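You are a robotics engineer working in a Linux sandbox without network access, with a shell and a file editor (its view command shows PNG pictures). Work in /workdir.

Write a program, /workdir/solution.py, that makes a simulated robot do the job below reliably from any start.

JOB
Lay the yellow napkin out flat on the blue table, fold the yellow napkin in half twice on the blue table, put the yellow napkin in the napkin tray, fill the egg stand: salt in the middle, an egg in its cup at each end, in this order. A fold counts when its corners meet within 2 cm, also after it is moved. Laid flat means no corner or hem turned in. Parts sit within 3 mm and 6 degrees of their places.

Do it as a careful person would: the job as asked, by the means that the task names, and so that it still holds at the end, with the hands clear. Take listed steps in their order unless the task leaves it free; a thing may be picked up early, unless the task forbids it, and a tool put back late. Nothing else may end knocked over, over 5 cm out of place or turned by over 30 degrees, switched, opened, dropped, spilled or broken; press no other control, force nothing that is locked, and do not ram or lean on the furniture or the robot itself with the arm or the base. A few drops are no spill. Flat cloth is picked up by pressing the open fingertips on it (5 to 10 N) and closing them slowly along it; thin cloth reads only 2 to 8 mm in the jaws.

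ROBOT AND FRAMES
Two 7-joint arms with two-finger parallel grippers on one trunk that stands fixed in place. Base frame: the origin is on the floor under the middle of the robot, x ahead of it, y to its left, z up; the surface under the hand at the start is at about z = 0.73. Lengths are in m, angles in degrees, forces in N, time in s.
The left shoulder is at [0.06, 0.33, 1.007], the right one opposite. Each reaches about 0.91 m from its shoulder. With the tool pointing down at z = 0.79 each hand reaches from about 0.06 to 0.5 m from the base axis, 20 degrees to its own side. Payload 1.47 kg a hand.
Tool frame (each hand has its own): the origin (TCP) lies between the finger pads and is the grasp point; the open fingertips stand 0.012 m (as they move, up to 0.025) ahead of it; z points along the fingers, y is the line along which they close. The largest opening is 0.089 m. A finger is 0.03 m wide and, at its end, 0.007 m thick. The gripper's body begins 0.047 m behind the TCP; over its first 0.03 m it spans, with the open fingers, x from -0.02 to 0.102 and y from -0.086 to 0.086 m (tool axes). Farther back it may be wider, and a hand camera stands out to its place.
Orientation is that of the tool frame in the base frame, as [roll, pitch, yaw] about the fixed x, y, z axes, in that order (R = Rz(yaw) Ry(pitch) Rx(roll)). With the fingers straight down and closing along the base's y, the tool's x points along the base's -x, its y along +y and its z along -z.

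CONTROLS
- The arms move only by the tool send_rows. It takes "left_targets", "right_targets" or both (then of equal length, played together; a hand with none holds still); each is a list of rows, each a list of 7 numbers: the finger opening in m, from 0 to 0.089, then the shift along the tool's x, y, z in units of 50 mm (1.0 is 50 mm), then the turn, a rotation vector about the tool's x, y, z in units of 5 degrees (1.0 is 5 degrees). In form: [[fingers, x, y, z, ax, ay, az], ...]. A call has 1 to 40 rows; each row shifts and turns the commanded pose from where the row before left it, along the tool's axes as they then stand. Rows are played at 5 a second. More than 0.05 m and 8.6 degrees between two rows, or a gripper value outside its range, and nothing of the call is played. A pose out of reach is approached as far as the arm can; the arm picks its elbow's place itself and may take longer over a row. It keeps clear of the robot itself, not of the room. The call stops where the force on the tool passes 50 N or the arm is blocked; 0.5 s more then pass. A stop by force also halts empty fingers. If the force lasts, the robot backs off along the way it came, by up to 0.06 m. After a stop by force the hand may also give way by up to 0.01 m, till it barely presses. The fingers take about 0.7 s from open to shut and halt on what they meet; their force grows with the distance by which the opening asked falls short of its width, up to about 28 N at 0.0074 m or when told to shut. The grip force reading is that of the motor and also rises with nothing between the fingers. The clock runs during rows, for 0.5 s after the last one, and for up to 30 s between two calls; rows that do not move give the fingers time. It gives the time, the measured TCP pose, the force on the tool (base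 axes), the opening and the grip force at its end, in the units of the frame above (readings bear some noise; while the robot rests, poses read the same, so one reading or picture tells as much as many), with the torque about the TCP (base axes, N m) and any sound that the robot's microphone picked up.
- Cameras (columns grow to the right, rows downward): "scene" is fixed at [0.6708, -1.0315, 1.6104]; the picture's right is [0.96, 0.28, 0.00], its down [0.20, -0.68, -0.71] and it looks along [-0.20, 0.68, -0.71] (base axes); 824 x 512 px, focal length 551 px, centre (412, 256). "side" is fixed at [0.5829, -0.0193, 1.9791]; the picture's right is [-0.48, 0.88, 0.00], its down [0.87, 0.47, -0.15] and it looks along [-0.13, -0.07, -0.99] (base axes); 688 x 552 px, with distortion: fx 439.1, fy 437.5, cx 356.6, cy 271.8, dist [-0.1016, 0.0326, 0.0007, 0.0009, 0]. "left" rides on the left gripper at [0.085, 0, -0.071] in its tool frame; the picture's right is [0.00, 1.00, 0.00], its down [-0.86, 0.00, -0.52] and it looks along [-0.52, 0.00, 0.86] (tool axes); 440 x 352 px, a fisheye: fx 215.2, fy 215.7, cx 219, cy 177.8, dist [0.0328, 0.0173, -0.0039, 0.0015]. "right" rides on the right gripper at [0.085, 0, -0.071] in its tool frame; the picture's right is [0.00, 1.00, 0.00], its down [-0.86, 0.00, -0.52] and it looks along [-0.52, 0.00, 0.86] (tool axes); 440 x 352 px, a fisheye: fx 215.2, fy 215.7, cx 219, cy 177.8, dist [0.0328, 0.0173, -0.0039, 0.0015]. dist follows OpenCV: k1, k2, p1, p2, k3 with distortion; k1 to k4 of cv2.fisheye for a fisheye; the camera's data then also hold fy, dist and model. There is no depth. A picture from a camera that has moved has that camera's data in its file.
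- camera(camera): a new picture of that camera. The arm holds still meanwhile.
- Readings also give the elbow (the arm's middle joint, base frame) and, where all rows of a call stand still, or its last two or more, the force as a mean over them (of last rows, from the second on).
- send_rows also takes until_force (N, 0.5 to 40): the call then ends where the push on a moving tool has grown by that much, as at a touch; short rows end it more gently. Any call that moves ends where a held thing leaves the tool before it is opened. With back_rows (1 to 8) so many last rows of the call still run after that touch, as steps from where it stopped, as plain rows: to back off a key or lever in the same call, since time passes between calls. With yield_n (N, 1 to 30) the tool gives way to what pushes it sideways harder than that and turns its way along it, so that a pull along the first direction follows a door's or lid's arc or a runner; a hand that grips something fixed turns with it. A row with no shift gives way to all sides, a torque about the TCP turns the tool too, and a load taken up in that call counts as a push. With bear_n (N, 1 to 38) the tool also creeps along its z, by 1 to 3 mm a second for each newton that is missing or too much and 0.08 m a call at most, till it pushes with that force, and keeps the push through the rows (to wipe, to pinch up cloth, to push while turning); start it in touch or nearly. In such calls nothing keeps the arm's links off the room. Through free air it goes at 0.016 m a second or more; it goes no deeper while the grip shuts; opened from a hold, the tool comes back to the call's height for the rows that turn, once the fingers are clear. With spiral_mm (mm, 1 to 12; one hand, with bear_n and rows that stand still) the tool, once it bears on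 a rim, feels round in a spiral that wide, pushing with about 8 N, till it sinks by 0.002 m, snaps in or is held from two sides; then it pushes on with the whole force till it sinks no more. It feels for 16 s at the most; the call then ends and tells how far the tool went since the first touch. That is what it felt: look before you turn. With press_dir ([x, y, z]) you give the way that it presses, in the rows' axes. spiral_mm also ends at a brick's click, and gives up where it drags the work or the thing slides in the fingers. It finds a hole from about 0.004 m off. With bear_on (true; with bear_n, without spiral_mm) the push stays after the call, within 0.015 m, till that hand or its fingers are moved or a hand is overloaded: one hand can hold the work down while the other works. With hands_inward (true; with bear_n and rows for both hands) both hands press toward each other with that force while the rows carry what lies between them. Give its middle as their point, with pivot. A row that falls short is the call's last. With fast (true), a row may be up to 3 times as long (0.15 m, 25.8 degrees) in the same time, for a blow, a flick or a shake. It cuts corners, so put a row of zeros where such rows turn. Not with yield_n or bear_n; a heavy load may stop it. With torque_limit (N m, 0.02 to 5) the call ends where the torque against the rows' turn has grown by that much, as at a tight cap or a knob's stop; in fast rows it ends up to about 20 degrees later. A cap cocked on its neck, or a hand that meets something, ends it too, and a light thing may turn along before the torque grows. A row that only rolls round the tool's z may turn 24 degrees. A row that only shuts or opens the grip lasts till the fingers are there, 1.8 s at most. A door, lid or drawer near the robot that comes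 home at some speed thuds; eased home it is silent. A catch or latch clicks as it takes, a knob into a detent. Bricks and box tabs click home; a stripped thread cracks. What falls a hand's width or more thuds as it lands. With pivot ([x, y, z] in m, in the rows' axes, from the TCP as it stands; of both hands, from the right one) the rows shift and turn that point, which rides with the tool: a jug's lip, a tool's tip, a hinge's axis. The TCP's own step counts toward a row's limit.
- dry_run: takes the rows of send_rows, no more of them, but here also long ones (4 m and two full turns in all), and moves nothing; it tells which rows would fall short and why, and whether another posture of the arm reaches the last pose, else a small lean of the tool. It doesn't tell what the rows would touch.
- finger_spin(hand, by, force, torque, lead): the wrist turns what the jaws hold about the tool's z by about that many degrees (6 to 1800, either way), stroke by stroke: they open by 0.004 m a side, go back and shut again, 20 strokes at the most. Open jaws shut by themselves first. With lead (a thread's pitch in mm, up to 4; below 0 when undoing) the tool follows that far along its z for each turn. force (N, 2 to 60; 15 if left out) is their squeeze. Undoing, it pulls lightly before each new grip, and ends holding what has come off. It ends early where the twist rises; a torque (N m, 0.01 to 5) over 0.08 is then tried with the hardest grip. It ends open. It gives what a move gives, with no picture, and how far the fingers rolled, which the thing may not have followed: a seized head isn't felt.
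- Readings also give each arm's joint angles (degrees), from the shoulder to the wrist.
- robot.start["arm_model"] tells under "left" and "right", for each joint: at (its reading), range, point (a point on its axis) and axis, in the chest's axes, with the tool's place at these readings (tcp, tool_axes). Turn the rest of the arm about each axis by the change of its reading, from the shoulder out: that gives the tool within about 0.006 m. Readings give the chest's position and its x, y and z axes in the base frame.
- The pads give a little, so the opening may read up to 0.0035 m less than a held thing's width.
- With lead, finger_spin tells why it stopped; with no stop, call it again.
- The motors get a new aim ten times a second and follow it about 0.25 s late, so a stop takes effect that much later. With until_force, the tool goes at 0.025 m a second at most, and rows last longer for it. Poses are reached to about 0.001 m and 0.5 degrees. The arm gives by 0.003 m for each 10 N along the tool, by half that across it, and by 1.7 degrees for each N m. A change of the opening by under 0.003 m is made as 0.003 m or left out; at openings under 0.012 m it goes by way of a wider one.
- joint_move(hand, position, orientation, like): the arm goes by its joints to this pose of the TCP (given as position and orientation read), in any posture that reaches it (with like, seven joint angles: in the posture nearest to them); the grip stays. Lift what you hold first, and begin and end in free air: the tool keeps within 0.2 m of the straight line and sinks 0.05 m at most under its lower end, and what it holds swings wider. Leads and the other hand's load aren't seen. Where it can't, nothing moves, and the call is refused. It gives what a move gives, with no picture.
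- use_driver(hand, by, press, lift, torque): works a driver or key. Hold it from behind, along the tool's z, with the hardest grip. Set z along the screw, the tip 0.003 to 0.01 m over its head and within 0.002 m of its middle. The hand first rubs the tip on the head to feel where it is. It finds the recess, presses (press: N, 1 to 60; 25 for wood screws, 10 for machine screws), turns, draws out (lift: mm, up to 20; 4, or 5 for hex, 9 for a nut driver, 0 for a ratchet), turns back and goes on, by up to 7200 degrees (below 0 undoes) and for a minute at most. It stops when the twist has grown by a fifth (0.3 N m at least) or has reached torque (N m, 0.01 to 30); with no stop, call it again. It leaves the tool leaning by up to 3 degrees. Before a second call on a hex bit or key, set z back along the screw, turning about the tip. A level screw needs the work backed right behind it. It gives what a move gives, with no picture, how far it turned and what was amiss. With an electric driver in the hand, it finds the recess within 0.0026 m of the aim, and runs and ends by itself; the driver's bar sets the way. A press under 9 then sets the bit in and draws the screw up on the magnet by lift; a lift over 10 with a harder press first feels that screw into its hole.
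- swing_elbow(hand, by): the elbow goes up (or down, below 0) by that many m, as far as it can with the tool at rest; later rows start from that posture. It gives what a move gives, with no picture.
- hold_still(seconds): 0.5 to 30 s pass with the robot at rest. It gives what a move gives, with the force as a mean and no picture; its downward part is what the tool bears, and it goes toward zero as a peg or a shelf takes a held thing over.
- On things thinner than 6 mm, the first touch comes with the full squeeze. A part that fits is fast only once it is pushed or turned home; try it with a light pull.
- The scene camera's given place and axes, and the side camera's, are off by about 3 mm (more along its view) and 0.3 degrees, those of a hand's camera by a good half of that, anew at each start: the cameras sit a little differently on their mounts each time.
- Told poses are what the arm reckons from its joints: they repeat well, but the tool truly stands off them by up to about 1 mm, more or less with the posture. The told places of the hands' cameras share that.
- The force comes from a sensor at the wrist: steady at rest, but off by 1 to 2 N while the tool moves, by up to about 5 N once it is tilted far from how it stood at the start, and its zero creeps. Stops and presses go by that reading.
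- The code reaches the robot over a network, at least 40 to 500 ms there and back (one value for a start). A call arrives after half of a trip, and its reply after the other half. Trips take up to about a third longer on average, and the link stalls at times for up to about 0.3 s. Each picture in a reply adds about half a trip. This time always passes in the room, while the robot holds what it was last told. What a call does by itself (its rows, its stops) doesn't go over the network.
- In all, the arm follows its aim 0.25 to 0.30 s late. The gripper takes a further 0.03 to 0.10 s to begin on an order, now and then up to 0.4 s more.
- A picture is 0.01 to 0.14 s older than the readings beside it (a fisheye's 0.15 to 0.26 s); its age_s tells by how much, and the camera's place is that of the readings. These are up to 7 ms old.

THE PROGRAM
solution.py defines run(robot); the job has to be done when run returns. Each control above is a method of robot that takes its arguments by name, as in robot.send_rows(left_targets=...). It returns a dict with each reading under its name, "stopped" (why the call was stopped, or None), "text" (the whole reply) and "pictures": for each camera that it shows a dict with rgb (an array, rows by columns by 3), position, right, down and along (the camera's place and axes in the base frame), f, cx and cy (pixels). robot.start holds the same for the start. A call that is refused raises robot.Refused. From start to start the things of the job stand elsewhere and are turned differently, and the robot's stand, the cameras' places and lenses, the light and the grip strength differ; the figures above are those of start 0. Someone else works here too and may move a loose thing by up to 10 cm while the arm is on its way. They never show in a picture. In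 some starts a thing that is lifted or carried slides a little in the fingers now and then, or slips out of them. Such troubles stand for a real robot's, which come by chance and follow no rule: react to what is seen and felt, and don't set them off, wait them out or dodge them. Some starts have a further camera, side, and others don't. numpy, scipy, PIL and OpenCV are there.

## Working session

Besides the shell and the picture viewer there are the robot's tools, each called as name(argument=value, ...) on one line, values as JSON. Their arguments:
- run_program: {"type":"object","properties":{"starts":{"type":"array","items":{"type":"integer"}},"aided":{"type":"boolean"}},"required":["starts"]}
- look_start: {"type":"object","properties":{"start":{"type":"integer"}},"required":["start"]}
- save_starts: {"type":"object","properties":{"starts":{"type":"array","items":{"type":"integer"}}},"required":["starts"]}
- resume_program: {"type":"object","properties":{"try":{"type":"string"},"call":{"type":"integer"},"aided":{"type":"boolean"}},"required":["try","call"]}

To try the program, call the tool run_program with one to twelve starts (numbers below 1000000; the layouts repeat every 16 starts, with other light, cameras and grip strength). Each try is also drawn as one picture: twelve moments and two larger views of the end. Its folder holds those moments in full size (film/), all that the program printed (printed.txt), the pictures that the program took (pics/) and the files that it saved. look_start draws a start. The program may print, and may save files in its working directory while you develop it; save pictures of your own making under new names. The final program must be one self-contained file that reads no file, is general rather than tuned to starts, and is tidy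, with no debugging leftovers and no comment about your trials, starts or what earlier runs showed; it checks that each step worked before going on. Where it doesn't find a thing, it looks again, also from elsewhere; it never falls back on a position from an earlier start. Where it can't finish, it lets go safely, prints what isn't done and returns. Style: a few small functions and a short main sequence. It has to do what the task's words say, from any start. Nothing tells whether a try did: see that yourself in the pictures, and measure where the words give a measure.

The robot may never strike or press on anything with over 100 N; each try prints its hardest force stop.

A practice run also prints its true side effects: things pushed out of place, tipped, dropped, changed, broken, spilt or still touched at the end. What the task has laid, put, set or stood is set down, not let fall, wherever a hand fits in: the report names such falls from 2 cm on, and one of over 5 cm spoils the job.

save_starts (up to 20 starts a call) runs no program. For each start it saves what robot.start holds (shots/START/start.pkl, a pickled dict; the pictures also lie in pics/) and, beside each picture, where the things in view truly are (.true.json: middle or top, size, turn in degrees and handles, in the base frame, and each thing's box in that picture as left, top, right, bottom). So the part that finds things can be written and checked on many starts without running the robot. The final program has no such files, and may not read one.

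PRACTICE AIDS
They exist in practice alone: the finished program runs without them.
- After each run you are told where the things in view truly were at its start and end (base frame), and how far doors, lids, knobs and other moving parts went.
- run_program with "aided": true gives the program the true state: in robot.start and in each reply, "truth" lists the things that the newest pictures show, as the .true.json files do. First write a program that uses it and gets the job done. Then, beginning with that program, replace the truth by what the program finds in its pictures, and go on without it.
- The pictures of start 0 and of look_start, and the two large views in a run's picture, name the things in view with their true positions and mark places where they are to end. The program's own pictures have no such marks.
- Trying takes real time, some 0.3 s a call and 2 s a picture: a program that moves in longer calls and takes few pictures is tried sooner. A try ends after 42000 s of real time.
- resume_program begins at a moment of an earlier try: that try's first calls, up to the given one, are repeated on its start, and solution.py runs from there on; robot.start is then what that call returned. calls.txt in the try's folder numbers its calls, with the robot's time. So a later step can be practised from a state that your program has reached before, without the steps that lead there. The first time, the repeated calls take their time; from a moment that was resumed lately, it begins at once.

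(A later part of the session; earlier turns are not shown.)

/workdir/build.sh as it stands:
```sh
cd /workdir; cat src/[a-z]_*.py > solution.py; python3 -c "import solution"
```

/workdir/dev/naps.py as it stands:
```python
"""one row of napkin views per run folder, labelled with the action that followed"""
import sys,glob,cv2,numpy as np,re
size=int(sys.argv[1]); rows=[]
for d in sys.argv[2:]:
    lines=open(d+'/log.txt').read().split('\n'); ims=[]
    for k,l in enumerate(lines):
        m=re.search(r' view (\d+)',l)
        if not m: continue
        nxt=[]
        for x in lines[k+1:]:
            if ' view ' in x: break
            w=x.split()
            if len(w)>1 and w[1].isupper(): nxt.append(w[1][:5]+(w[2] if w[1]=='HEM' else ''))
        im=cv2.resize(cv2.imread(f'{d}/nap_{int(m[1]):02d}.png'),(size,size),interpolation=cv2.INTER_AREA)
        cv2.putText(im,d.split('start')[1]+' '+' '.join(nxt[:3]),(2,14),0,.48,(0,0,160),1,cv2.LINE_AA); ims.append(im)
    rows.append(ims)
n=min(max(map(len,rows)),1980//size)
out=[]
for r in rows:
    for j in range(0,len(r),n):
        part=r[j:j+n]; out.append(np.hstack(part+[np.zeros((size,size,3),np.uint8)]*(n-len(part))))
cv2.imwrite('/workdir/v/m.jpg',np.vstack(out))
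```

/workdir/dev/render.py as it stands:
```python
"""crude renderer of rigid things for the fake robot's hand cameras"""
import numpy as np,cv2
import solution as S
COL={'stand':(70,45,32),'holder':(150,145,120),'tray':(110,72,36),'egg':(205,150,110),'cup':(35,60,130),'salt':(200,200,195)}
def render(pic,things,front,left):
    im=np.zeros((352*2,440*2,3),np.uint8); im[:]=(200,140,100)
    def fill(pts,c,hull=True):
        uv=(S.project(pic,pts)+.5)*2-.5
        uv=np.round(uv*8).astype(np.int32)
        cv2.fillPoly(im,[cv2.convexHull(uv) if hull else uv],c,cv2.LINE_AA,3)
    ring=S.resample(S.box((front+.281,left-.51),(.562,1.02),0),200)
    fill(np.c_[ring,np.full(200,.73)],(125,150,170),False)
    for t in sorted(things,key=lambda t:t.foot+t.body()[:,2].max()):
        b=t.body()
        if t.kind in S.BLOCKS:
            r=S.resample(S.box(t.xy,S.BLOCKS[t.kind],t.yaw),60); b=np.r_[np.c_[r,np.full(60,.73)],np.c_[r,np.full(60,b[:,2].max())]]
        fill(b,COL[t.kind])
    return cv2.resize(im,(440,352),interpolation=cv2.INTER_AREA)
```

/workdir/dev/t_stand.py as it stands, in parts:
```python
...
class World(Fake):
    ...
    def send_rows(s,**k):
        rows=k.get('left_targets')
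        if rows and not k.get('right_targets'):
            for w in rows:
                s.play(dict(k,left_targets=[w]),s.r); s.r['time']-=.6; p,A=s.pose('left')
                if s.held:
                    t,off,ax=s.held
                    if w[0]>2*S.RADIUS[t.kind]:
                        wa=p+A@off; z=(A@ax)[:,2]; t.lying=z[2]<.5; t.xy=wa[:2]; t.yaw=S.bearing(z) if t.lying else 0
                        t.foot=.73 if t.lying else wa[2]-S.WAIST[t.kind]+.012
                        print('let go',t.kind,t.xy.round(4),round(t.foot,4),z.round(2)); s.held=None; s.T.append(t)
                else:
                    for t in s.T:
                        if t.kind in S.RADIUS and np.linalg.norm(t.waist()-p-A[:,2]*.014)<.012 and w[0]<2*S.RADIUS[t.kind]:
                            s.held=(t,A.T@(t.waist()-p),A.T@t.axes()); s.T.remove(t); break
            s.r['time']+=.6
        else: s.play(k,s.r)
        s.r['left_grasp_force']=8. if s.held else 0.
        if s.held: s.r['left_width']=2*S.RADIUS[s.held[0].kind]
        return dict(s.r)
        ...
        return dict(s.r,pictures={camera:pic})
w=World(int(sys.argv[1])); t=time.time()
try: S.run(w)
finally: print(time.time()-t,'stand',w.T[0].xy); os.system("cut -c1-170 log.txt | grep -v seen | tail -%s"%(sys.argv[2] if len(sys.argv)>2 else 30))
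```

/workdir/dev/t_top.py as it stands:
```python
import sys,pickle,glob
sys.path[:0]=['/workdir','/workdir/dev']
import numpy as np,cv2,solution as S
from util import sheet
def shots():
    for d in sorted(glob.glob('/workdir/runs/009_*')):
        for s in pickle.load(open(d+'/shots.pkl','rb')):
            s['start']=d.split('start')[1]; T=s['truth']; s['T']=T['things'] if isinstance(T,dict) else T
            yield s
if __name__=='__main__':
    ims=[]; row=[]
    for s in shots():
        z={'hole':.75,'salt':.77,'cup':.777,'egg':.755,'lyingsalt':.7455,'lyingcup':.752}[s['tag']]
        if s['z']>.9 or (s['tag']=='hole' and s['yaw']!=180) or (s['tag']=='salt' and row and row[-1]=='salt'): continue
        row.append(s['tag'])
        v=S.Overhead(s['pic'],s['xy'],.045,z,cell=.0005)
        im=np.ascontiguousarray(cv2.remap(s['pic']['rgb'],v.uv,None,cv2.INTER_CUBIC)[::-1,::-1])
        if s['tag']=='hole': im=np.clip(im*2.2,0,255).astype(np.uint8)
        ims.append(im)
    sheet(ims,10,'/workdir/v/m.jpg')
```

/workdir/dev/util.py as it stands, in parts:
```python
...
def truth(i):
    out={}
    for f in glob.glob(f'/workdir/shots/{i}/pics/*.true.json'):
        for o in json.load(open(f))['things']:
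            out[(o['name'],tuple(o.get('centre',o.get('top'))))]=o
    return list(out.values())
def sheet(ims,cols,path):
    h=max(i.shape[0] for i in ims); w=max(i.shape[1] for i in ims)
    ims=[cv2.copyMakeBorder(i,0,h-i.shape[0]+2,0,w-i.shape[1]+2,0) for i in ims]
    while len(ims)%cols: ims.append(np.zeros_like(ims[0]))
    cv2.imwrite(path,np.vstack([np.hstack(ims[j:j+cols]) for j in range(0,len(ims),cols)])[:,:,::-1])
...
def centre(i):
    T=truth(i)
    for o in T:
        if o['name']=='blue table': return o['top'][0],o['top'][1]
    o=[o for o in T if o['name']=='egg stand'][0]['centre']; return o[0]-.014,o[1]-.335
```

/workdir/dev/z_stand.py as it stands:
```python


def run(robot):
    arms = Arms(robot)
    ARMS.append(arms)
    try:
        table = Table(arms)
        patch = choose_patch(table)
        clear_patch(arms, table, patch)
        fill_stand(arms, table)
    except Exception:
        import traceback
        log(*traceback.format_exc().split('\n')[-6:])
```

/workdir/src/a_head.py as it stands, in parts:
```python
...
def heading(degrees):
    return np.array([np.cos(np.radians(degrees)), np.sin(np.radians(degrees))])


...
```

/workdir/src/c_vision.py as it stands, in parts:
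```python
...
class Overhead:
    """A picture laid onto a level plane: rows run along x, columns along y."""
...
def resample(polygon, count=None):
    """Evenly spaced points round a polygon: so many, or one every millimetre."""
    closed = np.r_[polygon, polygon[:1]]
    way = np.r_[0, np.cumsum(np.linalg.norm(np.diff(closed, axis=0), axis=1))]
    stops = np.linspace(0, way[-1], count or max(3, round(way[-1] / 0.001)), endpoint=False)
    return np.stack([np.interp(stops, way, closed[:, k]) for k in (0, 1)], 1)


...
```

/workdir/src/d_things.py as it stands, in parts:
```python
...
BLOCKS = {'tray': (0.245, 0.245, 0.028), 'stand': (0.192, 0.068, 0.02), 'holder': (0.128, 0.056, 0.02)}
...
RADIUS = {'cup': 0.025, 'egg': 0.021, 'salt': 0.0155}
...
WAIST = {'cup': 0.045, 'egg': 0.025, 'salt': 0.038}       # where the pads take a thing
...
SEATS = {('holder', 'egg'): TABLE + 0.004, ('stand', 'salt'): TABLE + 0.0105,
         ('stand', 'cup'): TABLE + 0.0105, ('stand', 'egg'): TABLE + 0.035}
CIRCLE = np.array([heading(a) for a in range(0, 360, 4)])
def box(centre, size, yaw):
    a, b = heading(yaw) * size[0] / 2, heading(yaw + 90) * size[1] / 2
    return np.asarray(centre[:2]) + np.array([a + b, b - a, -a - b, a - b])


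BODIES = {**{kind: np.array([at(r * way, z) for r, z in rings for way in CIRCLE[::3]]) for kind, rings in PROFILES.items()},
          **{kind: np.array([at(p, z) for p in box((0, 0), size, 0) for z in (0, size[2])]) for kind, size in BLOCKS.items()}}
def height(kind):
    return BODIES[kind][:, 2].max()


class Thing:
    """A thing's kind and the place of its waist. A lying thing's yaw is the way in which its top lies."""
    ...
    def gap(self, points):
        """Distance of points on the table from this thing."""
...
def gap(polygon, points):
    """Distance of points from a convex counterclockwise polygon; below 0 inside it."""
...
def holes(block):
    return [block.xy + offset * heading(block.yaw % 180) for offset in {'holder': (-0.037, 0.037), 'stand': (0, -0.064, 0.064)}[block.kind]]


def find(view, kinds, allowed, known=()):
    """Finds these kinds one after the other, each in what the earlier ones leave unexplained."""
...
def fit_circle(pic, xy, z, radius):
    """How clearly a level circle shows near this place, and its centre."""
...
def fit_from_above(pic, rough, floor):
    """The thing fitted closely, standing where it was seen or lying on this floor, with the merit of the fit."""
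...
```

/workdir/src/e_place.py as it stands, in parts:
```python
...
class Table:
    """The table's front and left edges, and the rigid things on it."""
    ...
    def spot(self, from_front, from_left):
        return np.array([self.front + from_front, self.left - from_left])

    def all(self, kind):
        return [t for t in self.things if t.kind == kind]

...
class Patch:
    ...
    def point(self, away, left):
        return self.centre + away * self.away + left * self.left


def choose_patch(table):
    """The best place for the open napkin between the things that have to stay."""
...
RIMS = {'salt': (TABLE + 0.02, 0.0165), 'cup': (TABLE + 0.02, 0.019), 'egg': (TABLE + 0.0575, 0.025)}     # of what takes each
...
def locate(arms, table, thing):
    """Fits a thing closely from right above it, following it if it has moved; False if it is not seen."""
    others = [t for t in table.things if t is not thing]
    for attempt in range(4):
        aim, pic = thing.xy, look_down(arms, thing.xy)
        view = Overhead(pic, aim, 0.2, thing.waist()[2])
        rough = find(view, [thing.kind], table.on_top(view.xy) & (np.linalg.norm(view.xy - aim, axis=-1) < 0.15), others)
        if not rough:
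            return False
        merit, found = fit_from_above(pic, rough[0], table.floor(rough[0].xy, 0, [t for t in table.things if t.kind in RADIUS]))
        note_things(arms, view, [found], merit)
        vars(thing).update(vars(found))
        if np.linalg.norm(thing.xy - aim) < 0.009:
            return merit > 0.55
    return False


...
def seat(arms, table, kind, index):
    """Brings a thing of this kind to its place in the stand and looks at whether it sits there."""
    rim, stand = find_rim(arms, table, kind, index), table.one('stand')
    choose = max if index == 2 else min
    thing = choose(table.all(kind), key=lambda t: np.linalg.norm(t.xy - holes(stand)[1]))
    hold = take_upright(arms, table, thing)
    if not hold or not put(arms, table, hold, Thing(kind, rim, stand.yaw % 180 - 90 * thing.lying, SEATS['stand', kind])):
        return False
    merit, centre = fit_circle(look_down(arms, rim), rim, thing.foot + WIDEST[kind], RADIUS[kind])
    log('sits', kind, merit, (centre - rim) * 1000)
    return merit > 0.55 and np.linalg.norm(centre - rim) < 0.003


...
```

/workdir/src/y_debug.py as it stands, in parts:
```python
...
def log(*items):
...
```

```bash
cd /workdir; cat > dev/t_above.py <<'EOF'
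import sys,time,os
sys.path[:0]=['/workdir','/workdir/dev']
import numpy as np,cv2,solution as S
from t_top import shots
NAME={'cup':'egg cup','egg':'boiled egg','salt':'salt shaker'}
last=None
for s in shots():
    if s['z']>.9: continue
    if s['start']!=last: print('\n'+s['start'],end=': '); last=s['start']; k=0
    kind=s['tag'].replace('lying','')
    if kind=='hole':
        m,c=S.fit_circle(s['pic'],s['xy']+.004,*S.RIMS['salt' if k<3 else 'cup']); m2,_=S.fit_circle(s['pic'],s['xy']+(0,.032),*S.RIMS['salt' if k<3 else 'cup']); k+=1
        print(f'h{m:.2f}/{m2:.2f}',end=' '); continue
    t=time.time()
    v=S.Overhead(s['pic'],s['xy'],.2,.77)
    known=[S.Thing('holder',o['centre'][:2],o['yaw']) for o in s['T'] if o['name']=='pulp egg holder']
    r=S.find(v,[kind],np.linalg.norm(v.xy-s['xy'],axis=-1)<.04,known)
    if not r: print('MISS',s['tag']); continue
    m,f=S.fit_from_above(s['pic'],r[0],.73)
    o=min((o for o in s['T'] if o['name']==NAME[kind]),key=lambda o:np.linalg.norm(o['centre'][:2]-f.xy))
    mid=f.xy+f.lying*S.heading(f.yaw)*(S.height(kind)/2-S.WAIST[kind])
    print(f"{s['tag']}{'L%.0f'%f.yaw if f.lying else ''}{'H'*(f.foot>.73)}",np.round((mid-o['centre'][:2])*1000,1),f'{m:.2f}',end=' | ')
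print(time.time()-t)
EOF
python3 dev/t_above.py
python3 - <<'EOF'
s=open('/workdir/dev/t_stand.py').read()
s=s.replace("""                if s.held:
                    t,off,ax=s.held
""","""                if s.held:
                    t,off,ax=s.held
                    wa=p+A@off; low=((S.BODIES[t.kind]-S.UP*S.WAIST[t.kind])@(A@ax).T+wa)[:,2].min()
                    floor=max([.73]+[S.SEATS[b.kind,t.kind] if min(np.linalg.norm(h-wa[:2]) for h in S.holes(b))<(.004 if t.kind=='egg' else .0011) and (b.kind,t.kind) in S.SEATS else .75 for b in s.T if b.kind in('stand','holder') and b.gap(wa[:2])<0])
                    if low<floor-1e-4:
                        if not k.get('until_force'): print('HIT',t.kind,low,floor)
                        s.r['left_position'][2]+=floor-low; p=p+S.UP*(floor-low)
""").replace("t.foot=.73 if t.lying else wa[2]-S.WAIST[t.kind]+.012","t.foot=.73 if t.lying else wa[2]-S.WAIST[t.kind]")
s=s.replace("w=World(int(sys.argv[1]))","w=World(int(sys.argv[1]))\nfor t in w.T:\n    if t.kind in sys.argv[3:]: t.lying=True; t.foot=.73\n")
s=s.replace("\n; t=time","\nt=time")
open('/workdir/dev/t_stand.py','w').write(s)
s=open('/workdir/dev/render.py').read()
s=s.replace("        fill(b,COL[t.kind])","""        if t.lying:
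            n=len(S.CIRCLE[::3])
            for i in range(0,len(b)-n,n): fill(b[i:i+2*n],COL[t.kind])
        else: fill(b,COL[t.kind])
        if t.kind=='stand':
            for h,r in zip(S.holes(t),(.0165,.019,.019)): fill(np.c_[h+r*S.CIRCLE,np.full(90,.75)],(35,22,16))""")
open('/workdir/dev/render.py','w').write(s)
EOF
python3 dev/t_stand.py 5 14; python3 dev/t_stand.py 12 8 salt cup
```

```text
1: h0.92/0.34 h0.86/0.32 h0.90/0.31 h0.89/0.38 h0.92/0.41 salt [-0.4  0.8] 0.67 | salt [ 1.4 -0.1] 0.67 | cup [2.3 0.4] 0.88 | cup [0.3 0.9] 0.90 | eggH [0.9 1.8] 0.74 | eggL134 [1.9 0. ] 0.82 | lyingsaltL179 [ 3.9 -0.7] 0.70 | lyingcupL180 [ 3.  -0.9] 0.68 | 
16: h0.85/0.39 h0.86/0.39 h0.84/0.37 h0.92/0.43 h0.96/0.43 salt [-2.   3.2] 0.61 | salt [ 2.1 -2.3] 0.62 | cup [-1.8  3. ] 0.87 | cup [ 2.8 -2.7] 0.79 | eggH [ 2.6 -2.5] 0.75 | egg [-2.3  2.9] 0.99 | lyingsaltL181 [-0.5 -1.7] 0.68 | lyingcupL180 [-0.7 -0.8] 0.65 | 
23: h0.94/0.37 h0.96/0.38 h0.93/0.34 h0.94/0.41 h0.94/0.43 salt [1.4 1. ] 0.80 | cup [-2.2 -0.4] 0.83 | cup [0.7 1.7] 0.77 | egg [-1.4 -0.7] 0.99 | egg [1.2 1.2] 0.84 | lyingsaltL179 [ 2.6 -1.3] 0.76 | lyingcupL172 [ 2.8 -1.1] 0.66 | 
5: h0.88/0.34 h0.85/0.33 h0.86/0.32 h0.87/0.38 h0.88/0.44 salt [-0.4  0.4] 0.68 | salt [ 0.1 -1. ] 0.65 | cup [-0.5  1. ] 0.93 | cup [ 0.  -0.5] 0.93 | egg [-0.1 -0.6] 0.99 | eggL196 [ 0.8 -0.9] 0.93 | lyingsaltL180 [ 1.8 -0.4] 0.70 | lyingcupL180 [ 0.6 -1. ] 0.85 | 
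6: h0.90/0.32 h0.84/0.31 h0.88/0.29 h0.85/0.37 h0.89/0.41 salt [ 0.3 -0.2] 0.78 | salt [-1.1  1.1] 0.79 | cup [ 0.4 -0.1] 0.93 | cup [-0.7  0.3] 0.90 | egg [-0.6  0.9] 1.00 | egg [ 0.4 -0.5] 0.98 | lyingsaltL179 [2.7 0.8] 0.72 | lyingcupL177 [1.5 0.7] 0.66 | 0.4453859329223633
 133.8 still 0.971 [-0.0129, 0.0832]
 137.6 picked egg 0.042 8.000 [0.0, 0.0, 0.0]
 144.4 lower egg [0.0, 0.0, 0.0] [0.0, 0.0, 0.0919] 0.042
 150.6 still 0.616 [0.8, 0.02]
 154.6 picked egg 0.042 8.000 [0.0, 0.0, 0.0]
 164.2 lower egg [0.0, 0.0, 0.0] [0.0, 0.0, -0.2438] 0.042
 168.6 sits egg 1.000 [-0.0979, -0.09]
 168.6 SEAT egg 1 True 
 170.8 rim egg 2 1.000 [0.0049, -0.1198]
 176.8 still 0.981 [0.0226, 0.0832]
 180.4 picked egg 0.042 8.000 [0.0, 0.0, 0.0]
 189.8 lower egg [0.0, 0.0, 0.0] [0.0, 0.0, 0.0] 0.042
 194.4 sits egg 1.000 [-0.0758, -0.02]
 194.4 SEAT egg 2 True 
let go cup [0.664 0.184] 0.73 [-0. -0.  1.]
let go salt [0.664 0.274] 0.73 [ 0. -0.  1.]
let go salt [0.565  0.2201] 0.7405 [ 0. -0.  1.]
let go cup [0.565 0.156] 0.7405 [ 0. -0.  1.]
let go cup [0.565 0.284] 0.7405 [-0. -0.  1.]
let go egg [0.3241 0.074 ] 0.73 [ 1.    0.   -0.03]
let go egg [0.565 0.156] 0.765 [-0. -0.  1.]
let go egg [0.5649 0.2839] 0.765 [0. 0. 1.]
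13.193640947341919 stand [0.565 0.22 ]
 259.0 sits egg 1.000 [-0.0389, -0.0592]
 259.0 SEAT egg 1 True no stand in truth
 261.2 rim egg 2 1.000 [0.0039, -0.1209]
 265.4 still 0.513 [0.3951, 0.1059]
 269.0 picked egg 0.042 8.000 [0.0, 0.0, 0.0]
 278.8 lower egg [0.0, 0.0, 0.0] [0.0, 0.0, 0.0] 0.042
 283.4 sits egg 1.000 [-0.0356, -0.0003]
 283.4 SEAT egg 2 True no stand in truth
let go cup [0.6152 0.3026] 0.73 [-0.61  0.78  0.17]
let go salt [0.5334 0.1239] 0.73 [ 1. -0.  0.]
let go salt [0.5338 0.1239] 0.73 [ 0. -0.  1.]
let go salt [0.7151 0.27  ] 0.7405 [0. 0. 1.]
let go cup [0.5323 0.1238] 0.73 [ 0.98 -0.01  0.17]
let go cup [0.5341 0.1238] 0.7301 [-0.   -0.01  1.  ]
let go cup [0.715  0.2059] 0.7405 [0. 0. 1.]
let go cup [0.5322 0.1239] 0.73 [ 0.98 -0.01  0.17]
let go cup [0.534  0.1239] 0.7301 [-0.   -0.01  1.  ]
let go cup [0.715 0.334] 0.7405 [0. 0. 1.]
let go egg [0.7151 0.206 ] 0.765 [0. 0. 1.]
let go egg [0.715  0.3339] 0.765 [0. 0. 1.]
15.775872707366943 stand [0.715 0.27 ]
```

```bash
cd /workdir; sed -i 's/return merit > 0.55 and np.linalg.norm(centre - rim)/return merit > 0.45 and np.linalg.norm(centre - rim)/; s/            return merit > 0.55$/            return merit > 0.5/' src/e_place.py; grep -n "merit > 0" src/*.py; sh build.sh; cp -r src bak/009
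python3 dev/naps.py 215 runs/007_start{0,1,2,3,4,5,6,7,8,9,10,12}
```

```text
src/e_place.py:117:        if merit > 0.68:
src/e_place.py:145:            return merit > 0.5
src/e_place.py:318:    return merit > 0.45 and np.linalg.norm(centre - rim) < 0.003
```

View /workdir/v/m.jpg

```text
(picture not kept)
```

```bash
cd /workdir; cat > dev/t_room.py <<'EOF'
import sys
sys.path[:0]=['/workdir','/workdir/dev']
import numpy as np,cv2,solution as S
from util import truth,centre,sheet
KIND={'egg cup':'cup','boiled egg':'egg','salt shaker':'salt','pulp egg holder':'holder','napkin tray':'tray'}
def table(i):
    xt,yt=centre(i); t=S.Table.__new__(S.Table); t.front,t.left=xt-.281,yt+.51; T=truth(i)
    t.things=[S.Thing('stand',(xt+.014,yt+.335),90)]+[S.Thing(KIND[o['name']],o['centre'][:2],o.get('yaw',0)) for o in T if o['name'] in KIND and 'centre' in o]
    if not t.all('tray'):
        o=[o for o in T if o['name']=='tray'][0]; t.things.append(S.Thing('tray',o['top'][:2],o['yaw']))
    return t
if __name__=='__main__':
    ims=[]
    for i in range(16):
        t=table(i); p=S.choose_patch(t); blocks=[b for b in t.things if b.kind in S.BLOCKS]
        def room(a,l):
            pts=np.array([p.point(a*(.165-k),l*.165) for k in(0,.03)])
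            for d in np.arange(0,.1,.001):
                if min(b.gap(pts+l*d*p.left).min() for b in blocks)<0: break
            return int(d*1000)
        print(i,'front %.2f'%t.front,np.round(p.centre,3),p.yaw,'NL FL NR FR',[room(a,l) for l in(1,-1) for a in(-1,1)],'min',{b.kind:int(1000*b.gap(S.resample(p.corners)).min()) for b in blocks})
        im=np.full((240,420,3),255,np.uint8); px=lambda q:np.round(np.c_[(t.left-q[:,1])*400+6,(t.front+.57-q[:,0])*400+4]).astype(np.int32)
        cv2.polylines(im,[px(S.box(t.spot(.281,.51),(.562,1.02),0))],True,(0,0,0)); cv2.polylines(im,[px(p.corners)],True,(200,160,0),2)
        for b in t.things: cv2.polylines(im,[px(S.box(b.xy,S.BLOCKS[b.kind],b.yaw) if b.kind in S.BLOCKS else b.xy+S.RADIUS[b.kind]*S.CIRCLE)],True,(0,0,200))
        cv2.putText(im,f'{i} f={t.front:.2f}',(10,22),0,.5,(0,0,0)); ims.append(im)
    sheet(ims,4,'/workdir/v/m.jpg')
EOF
python3 dev/t_room.py
```

```text
0 front 0.27 [ 0.455 -0.19 ] 0 NL FL NR FR [75, 49, 70, 99] min {'stand': 48, 'holder': 68, 'tray': 46}
1 front 0.37 [ 0.555 -0.135] 0 NL FL NR FR [99, 45, 99, 99] min {'stand': 44, 'holder': 87, 'tray': 46}
2 front 0.32 [ 0.515 -0.07 ] 0 NL FL NR FR [61, 99, 99, 32] min {'stand': 28, 'holder': 60, 'tray': 28}
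3 front 0.32 [ 0.515 -0.18 ] 0 NL FL NR FR [71, 99, 99, 54] min {'stand': 38, 'holder': 70, 'tray': 40}
4 front 0.42 [ 0.605 -0.105] 0 NL FL NR FR [99, 14, 99, 13] min {'stand': 13, 'holder': 45, 'tray': 12}
5 front 0.27 [ 0.495 -0.045] -12 NL FL NR FR [15, 99, 99, 62] min {'stand': 7, 'holder': 13, 'tray': 8}
6 front 0.37 [ 0.575 -0.095] -8 NL FL NR FR [15, 99, 99, 31] min {'stand': 10, 'holder': 14, 'tray': 11}
7 front 0.37 [ 0.555 -0.12 ] 0 NL FL NR FR [99, 30, 99, 66] min {'stand': 28, 'holder': 61, 'tray': 31}
8 front 0.27 [ 0.455 -0.035] 0 NL FL NR FR [99, 44, 99, 41] min {'stand': 43, 'holder': 75, 'tray': 40}
9 front 0.32 [ 0.505 -0.06 ] 0 NL FL NR FR [56, 19, 99, 17] min {'stand': 18, 'holder': 55, 'tray': 16}
10 front 0.37 [ 0.555 -0.185] 0 NL FL NR FR [43, 94, 99, 40] min {'stand': 93, 'holder': 30, 'tray': 24}
11 front 0.37 [ 0.555 -0.06 ] 0 NL FL NR FR [99, 70, 99, 52] min {'stand': 69, 'holder': 101, 'tray': 51}
12 front 0.42 [0.605 0.   ] 0 NL FL NR FR [99, 9, 99, 58] min {'stand': 8, 'holder': 40, 'tray': 10}
13 front 0.37 [ 0.555 -0.175] 0 NL FL NR FR [99, 34, 99, 36] min {'stand': 33, 'holder': 65, 'tray': 34}
14 front 0.37 [ 0.555 -0.03 ] 0 NL FL NR FR [98, 39, 99, 49] min {'stand': 38, 'holder': 62, 'tray': 39}
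15 front 0.37 [ 0.555 -0.115] 0 NL FL NR FR [99, 25, 99, 72] min {'stand': 23, 'holder': 46, 'tray': 24}
```

View /workdir/v/m.jpg

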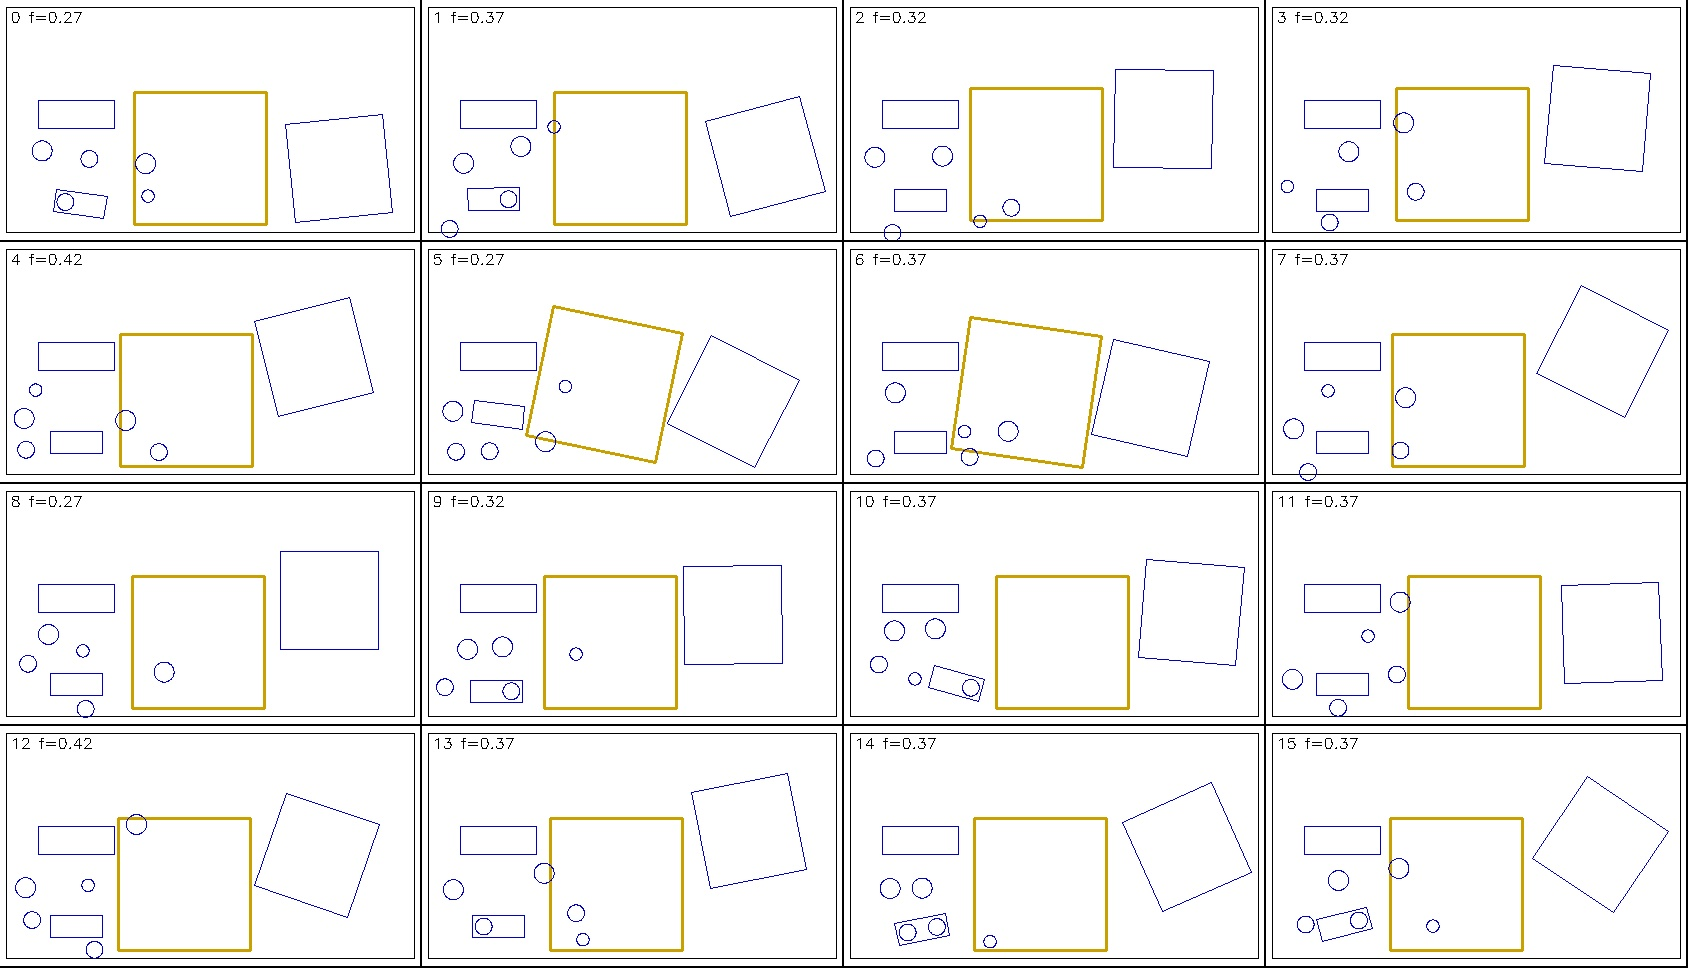

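```bash
cd /workdir
python3 - <<'EOF'
import re,cv2,numpy as np
def views(s):
    return [int(m[1]) for l in open(f'runs/007_start{s}/log.txt') if (m:=re.search(r' view (\d+)',l))]
ims=[cv2.imread(f'runs/007_start{s}/nap_{views(s)[k]:02d}.png')[50:470,50:470] for s,k in((5,4),(5,8),(6,6),(1,5),(1,3),(3,7),(9,2),(3,4))]
cv2.imwrite('v/m.jpg',np.vstack([np.hstack(ims[:4]),np.hstack(ims[4:])]),[1,92])
EOF
grep -h " pinch " runs/007_start{1,3,5,6,9}/log.txt | grep "'l'.*'r'" | sed "s/'press': 6//; s/'bite': //; s/'margin': //" | cut -c1-190 | head -24; grep -h stretched runs/007_*/log.txt | cut -c1-70
```

```text
  80.6 pinch {0.026, -0.006, } [('l', [0.631, -0.033], 329, 0.0), ('r', [0.775, -0.147], -221, 0.14)] [0.0076, 0.002] [0.002, 0.002]
 107.5 pinch {0.026, -0.006, } [('l', [0.45, -0.004], 269, 0.0), ('r', [0.451, -0.21], -271, 0.0)] [0.0013, 0.0] [0.0007, 0.0]
 123.7 pinch {0.016, 0.005, } [('l', [0.448, -0.013], 264, 0.0), ('r', [0.448, -0.204], -268, 0.0)] [0.0016, 0.0016] [0.0016, 0.0016]
 113.1 pinch {0.022, 0.005, } [('l', [0.648, -0.13], 319, 0.01), ('r', [0.704, -0.19], -225, 0.0)] [0.0015, 0.0015] [0.0015, 0.0015]
 140.4 pinch {0.03, 0.005, } [('l', [0.371, -0.106], 174, 0.0), ('r', [0.636, -0.211], -215, 0.0)] [0.0029, 0.0029] [0.0021, 0.0029]
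 164.9 pinch {0.026, -0.006, } [('l', [0.445, -0.111], 291, 0.0), ('r', [0.507, -0.291], -252, 0.0)] [0.0, 0.0] [0.0, 0.0]
 179.2 pinch {0.034, -0.006, } [('l', [0.457, -0.104], 291, 0.0), ('r', [0.543, -0.34], -247, 0.0)] [0.0015, 0.0021] [0.0015, 0.0021]
 202.9 pinch {0.026, -0.006, } [('l', [0.657, -0.085], 273, 0.11), ('r', [0.666, -0.355], -269, 0.0)] [0.0015, 0.0] [0.0015, 0.0]
 116.6 pinch {0.03, 0.005, } [('l', [0.435, 0.03], 164, 0.0), ('r', [0.691, -0.089], -206, 0.0)] [0.0023, 0.0023] [0.0023, 0.0029]
 142.3 pinch {0.034, -0.006, } [('l', [0.313, -0.142], 169, 0.0), ('r', [0.586, -0.199], -191, 0.0)] [0.002, 0.002] [0.0016, 0.002]
 222.8 pinch {0.016, 0.005, } [('l', [0.427, -0.102], 172, 0.0), ('r', [0.688, -0.102], -161, 0.0)] [0.0012, 0.0072] [0.0012, 0.0016]
  82.4 pinch {0.03, 0.005, } [('l', [0.502, -0.032], 160, 0.0), ('r', [0.79, -0.137], -203, 0.17)] [0.0104, 0.0] [0.0104, 0.0]
 105.3 pinch {0.034, -0.006, } [('l', [0.496, -0.047], 164, 0.0), ('r', [0.78, -0.138], -207, 0.14)] [0.0015, 0.0013] [0.0015, 0.0013]
 132.7 pinch {0.026, -0.006, } [('l', [0.423, -0.12], 153, 0.0), ('r', [0.661, -0.234], -199, 0.0)] [0.0, 0.0028] [0.0, 0.0015]
 148.8 pinch {0.034, -0.006, } [('l', [0.431, -0.119], 156, 0.0), ('r', [0.663, -0.221], -192, 0.0)] [0.002, 0.0028] [0.002, 0.002]
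 175.3 pinch {0.034, -0.006, } [('l', [0.451, 0.025], 177, 0.0), ('r', [0.69, 0.0], -191, 0.04)] [0.002, 0.0032] [0.002, 0.0015]
  58.9 pinch {0.034, -0.006, } [('l', [0.714, -0.047], 225, 0.23), ('r', [0.519, -0.163], -336, 0.0)] [0.0037, 0.0015] [0.0019, 0.0015]
  84.6 pinch {0.034, -0.006, } [('l', [0.679, -0.155], 176, 0.23), ('r', [0.39, -0.13], -186, 0.0)] [0.0, 0.0015] [0.0, 0.0015]
 101.1 pinch {0.034, -0.006, } [('l', [0.678, -0.157], 175, 0.22), ('r', [0.395, -0.122], -186, 0.0)] [0.0, 0.0019] [0.0, 0.0019]
 139.0 pinch {0.034, -0.006, } [('l', [0.698, -0.063], 211, 0.21), ('r', [0.474, -0.166], -169, 0.0)] [0.0, 0.0015] [0.0, 0.0015]
  87.2 stretched 0.183 0.198 [0.0, -0.8, -0.1] own=[[0.381, -0.082, 1.
 129.6 stretched 0.191 0.218 [0.1, -1.3, -0.3] own=[[0.344, 0.017, 0.7
  86.6 stretched 0.118 0.128 [-0.4, -0.4, 0.4] own=[[0.348, -0.203, 0.
 116.9 stretched 0.082 0.089 [-0.5, 0.0, 0.0] own=[[0.508, -0.251, 0.7
 146.8 stretched 0.285 0.316 [-0.2, -1.2, 0.0] own=[[0.303, -0.105, 0.
 184.7 stretched 0.251 0.258 [0.0, -1.0, 0.0] own=[[0.353, -0.045, 1.0
 123.1 stretched 0.283 0.298 [-0.2, -0.7, 0.1] own=[[0.266, -0.16, 0.7
 229.4 stretched 0.262 0.271 [-0.4, -2.0, -0.2] own=[[0.315, -0.171, 0
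 112.7 stretched 0.298 0.330 [-0.2, 0.0, -0.2] own=[[0.38, 0.084, 0.94
 155.0 stretched 0.254 0.262 [-0.1, -0.3, 0.0] own=[[0.425, -0.213, 0.
 182.4 stretched 0.240 0.262 [-0.3, -1.3, -0.1] own=[[0.43, 0.077, 0.7
  64.9 stretched 0.227 0.247 [0.2, -0.3, 0.1] own=[[0.334, -0.083, 0.7
```

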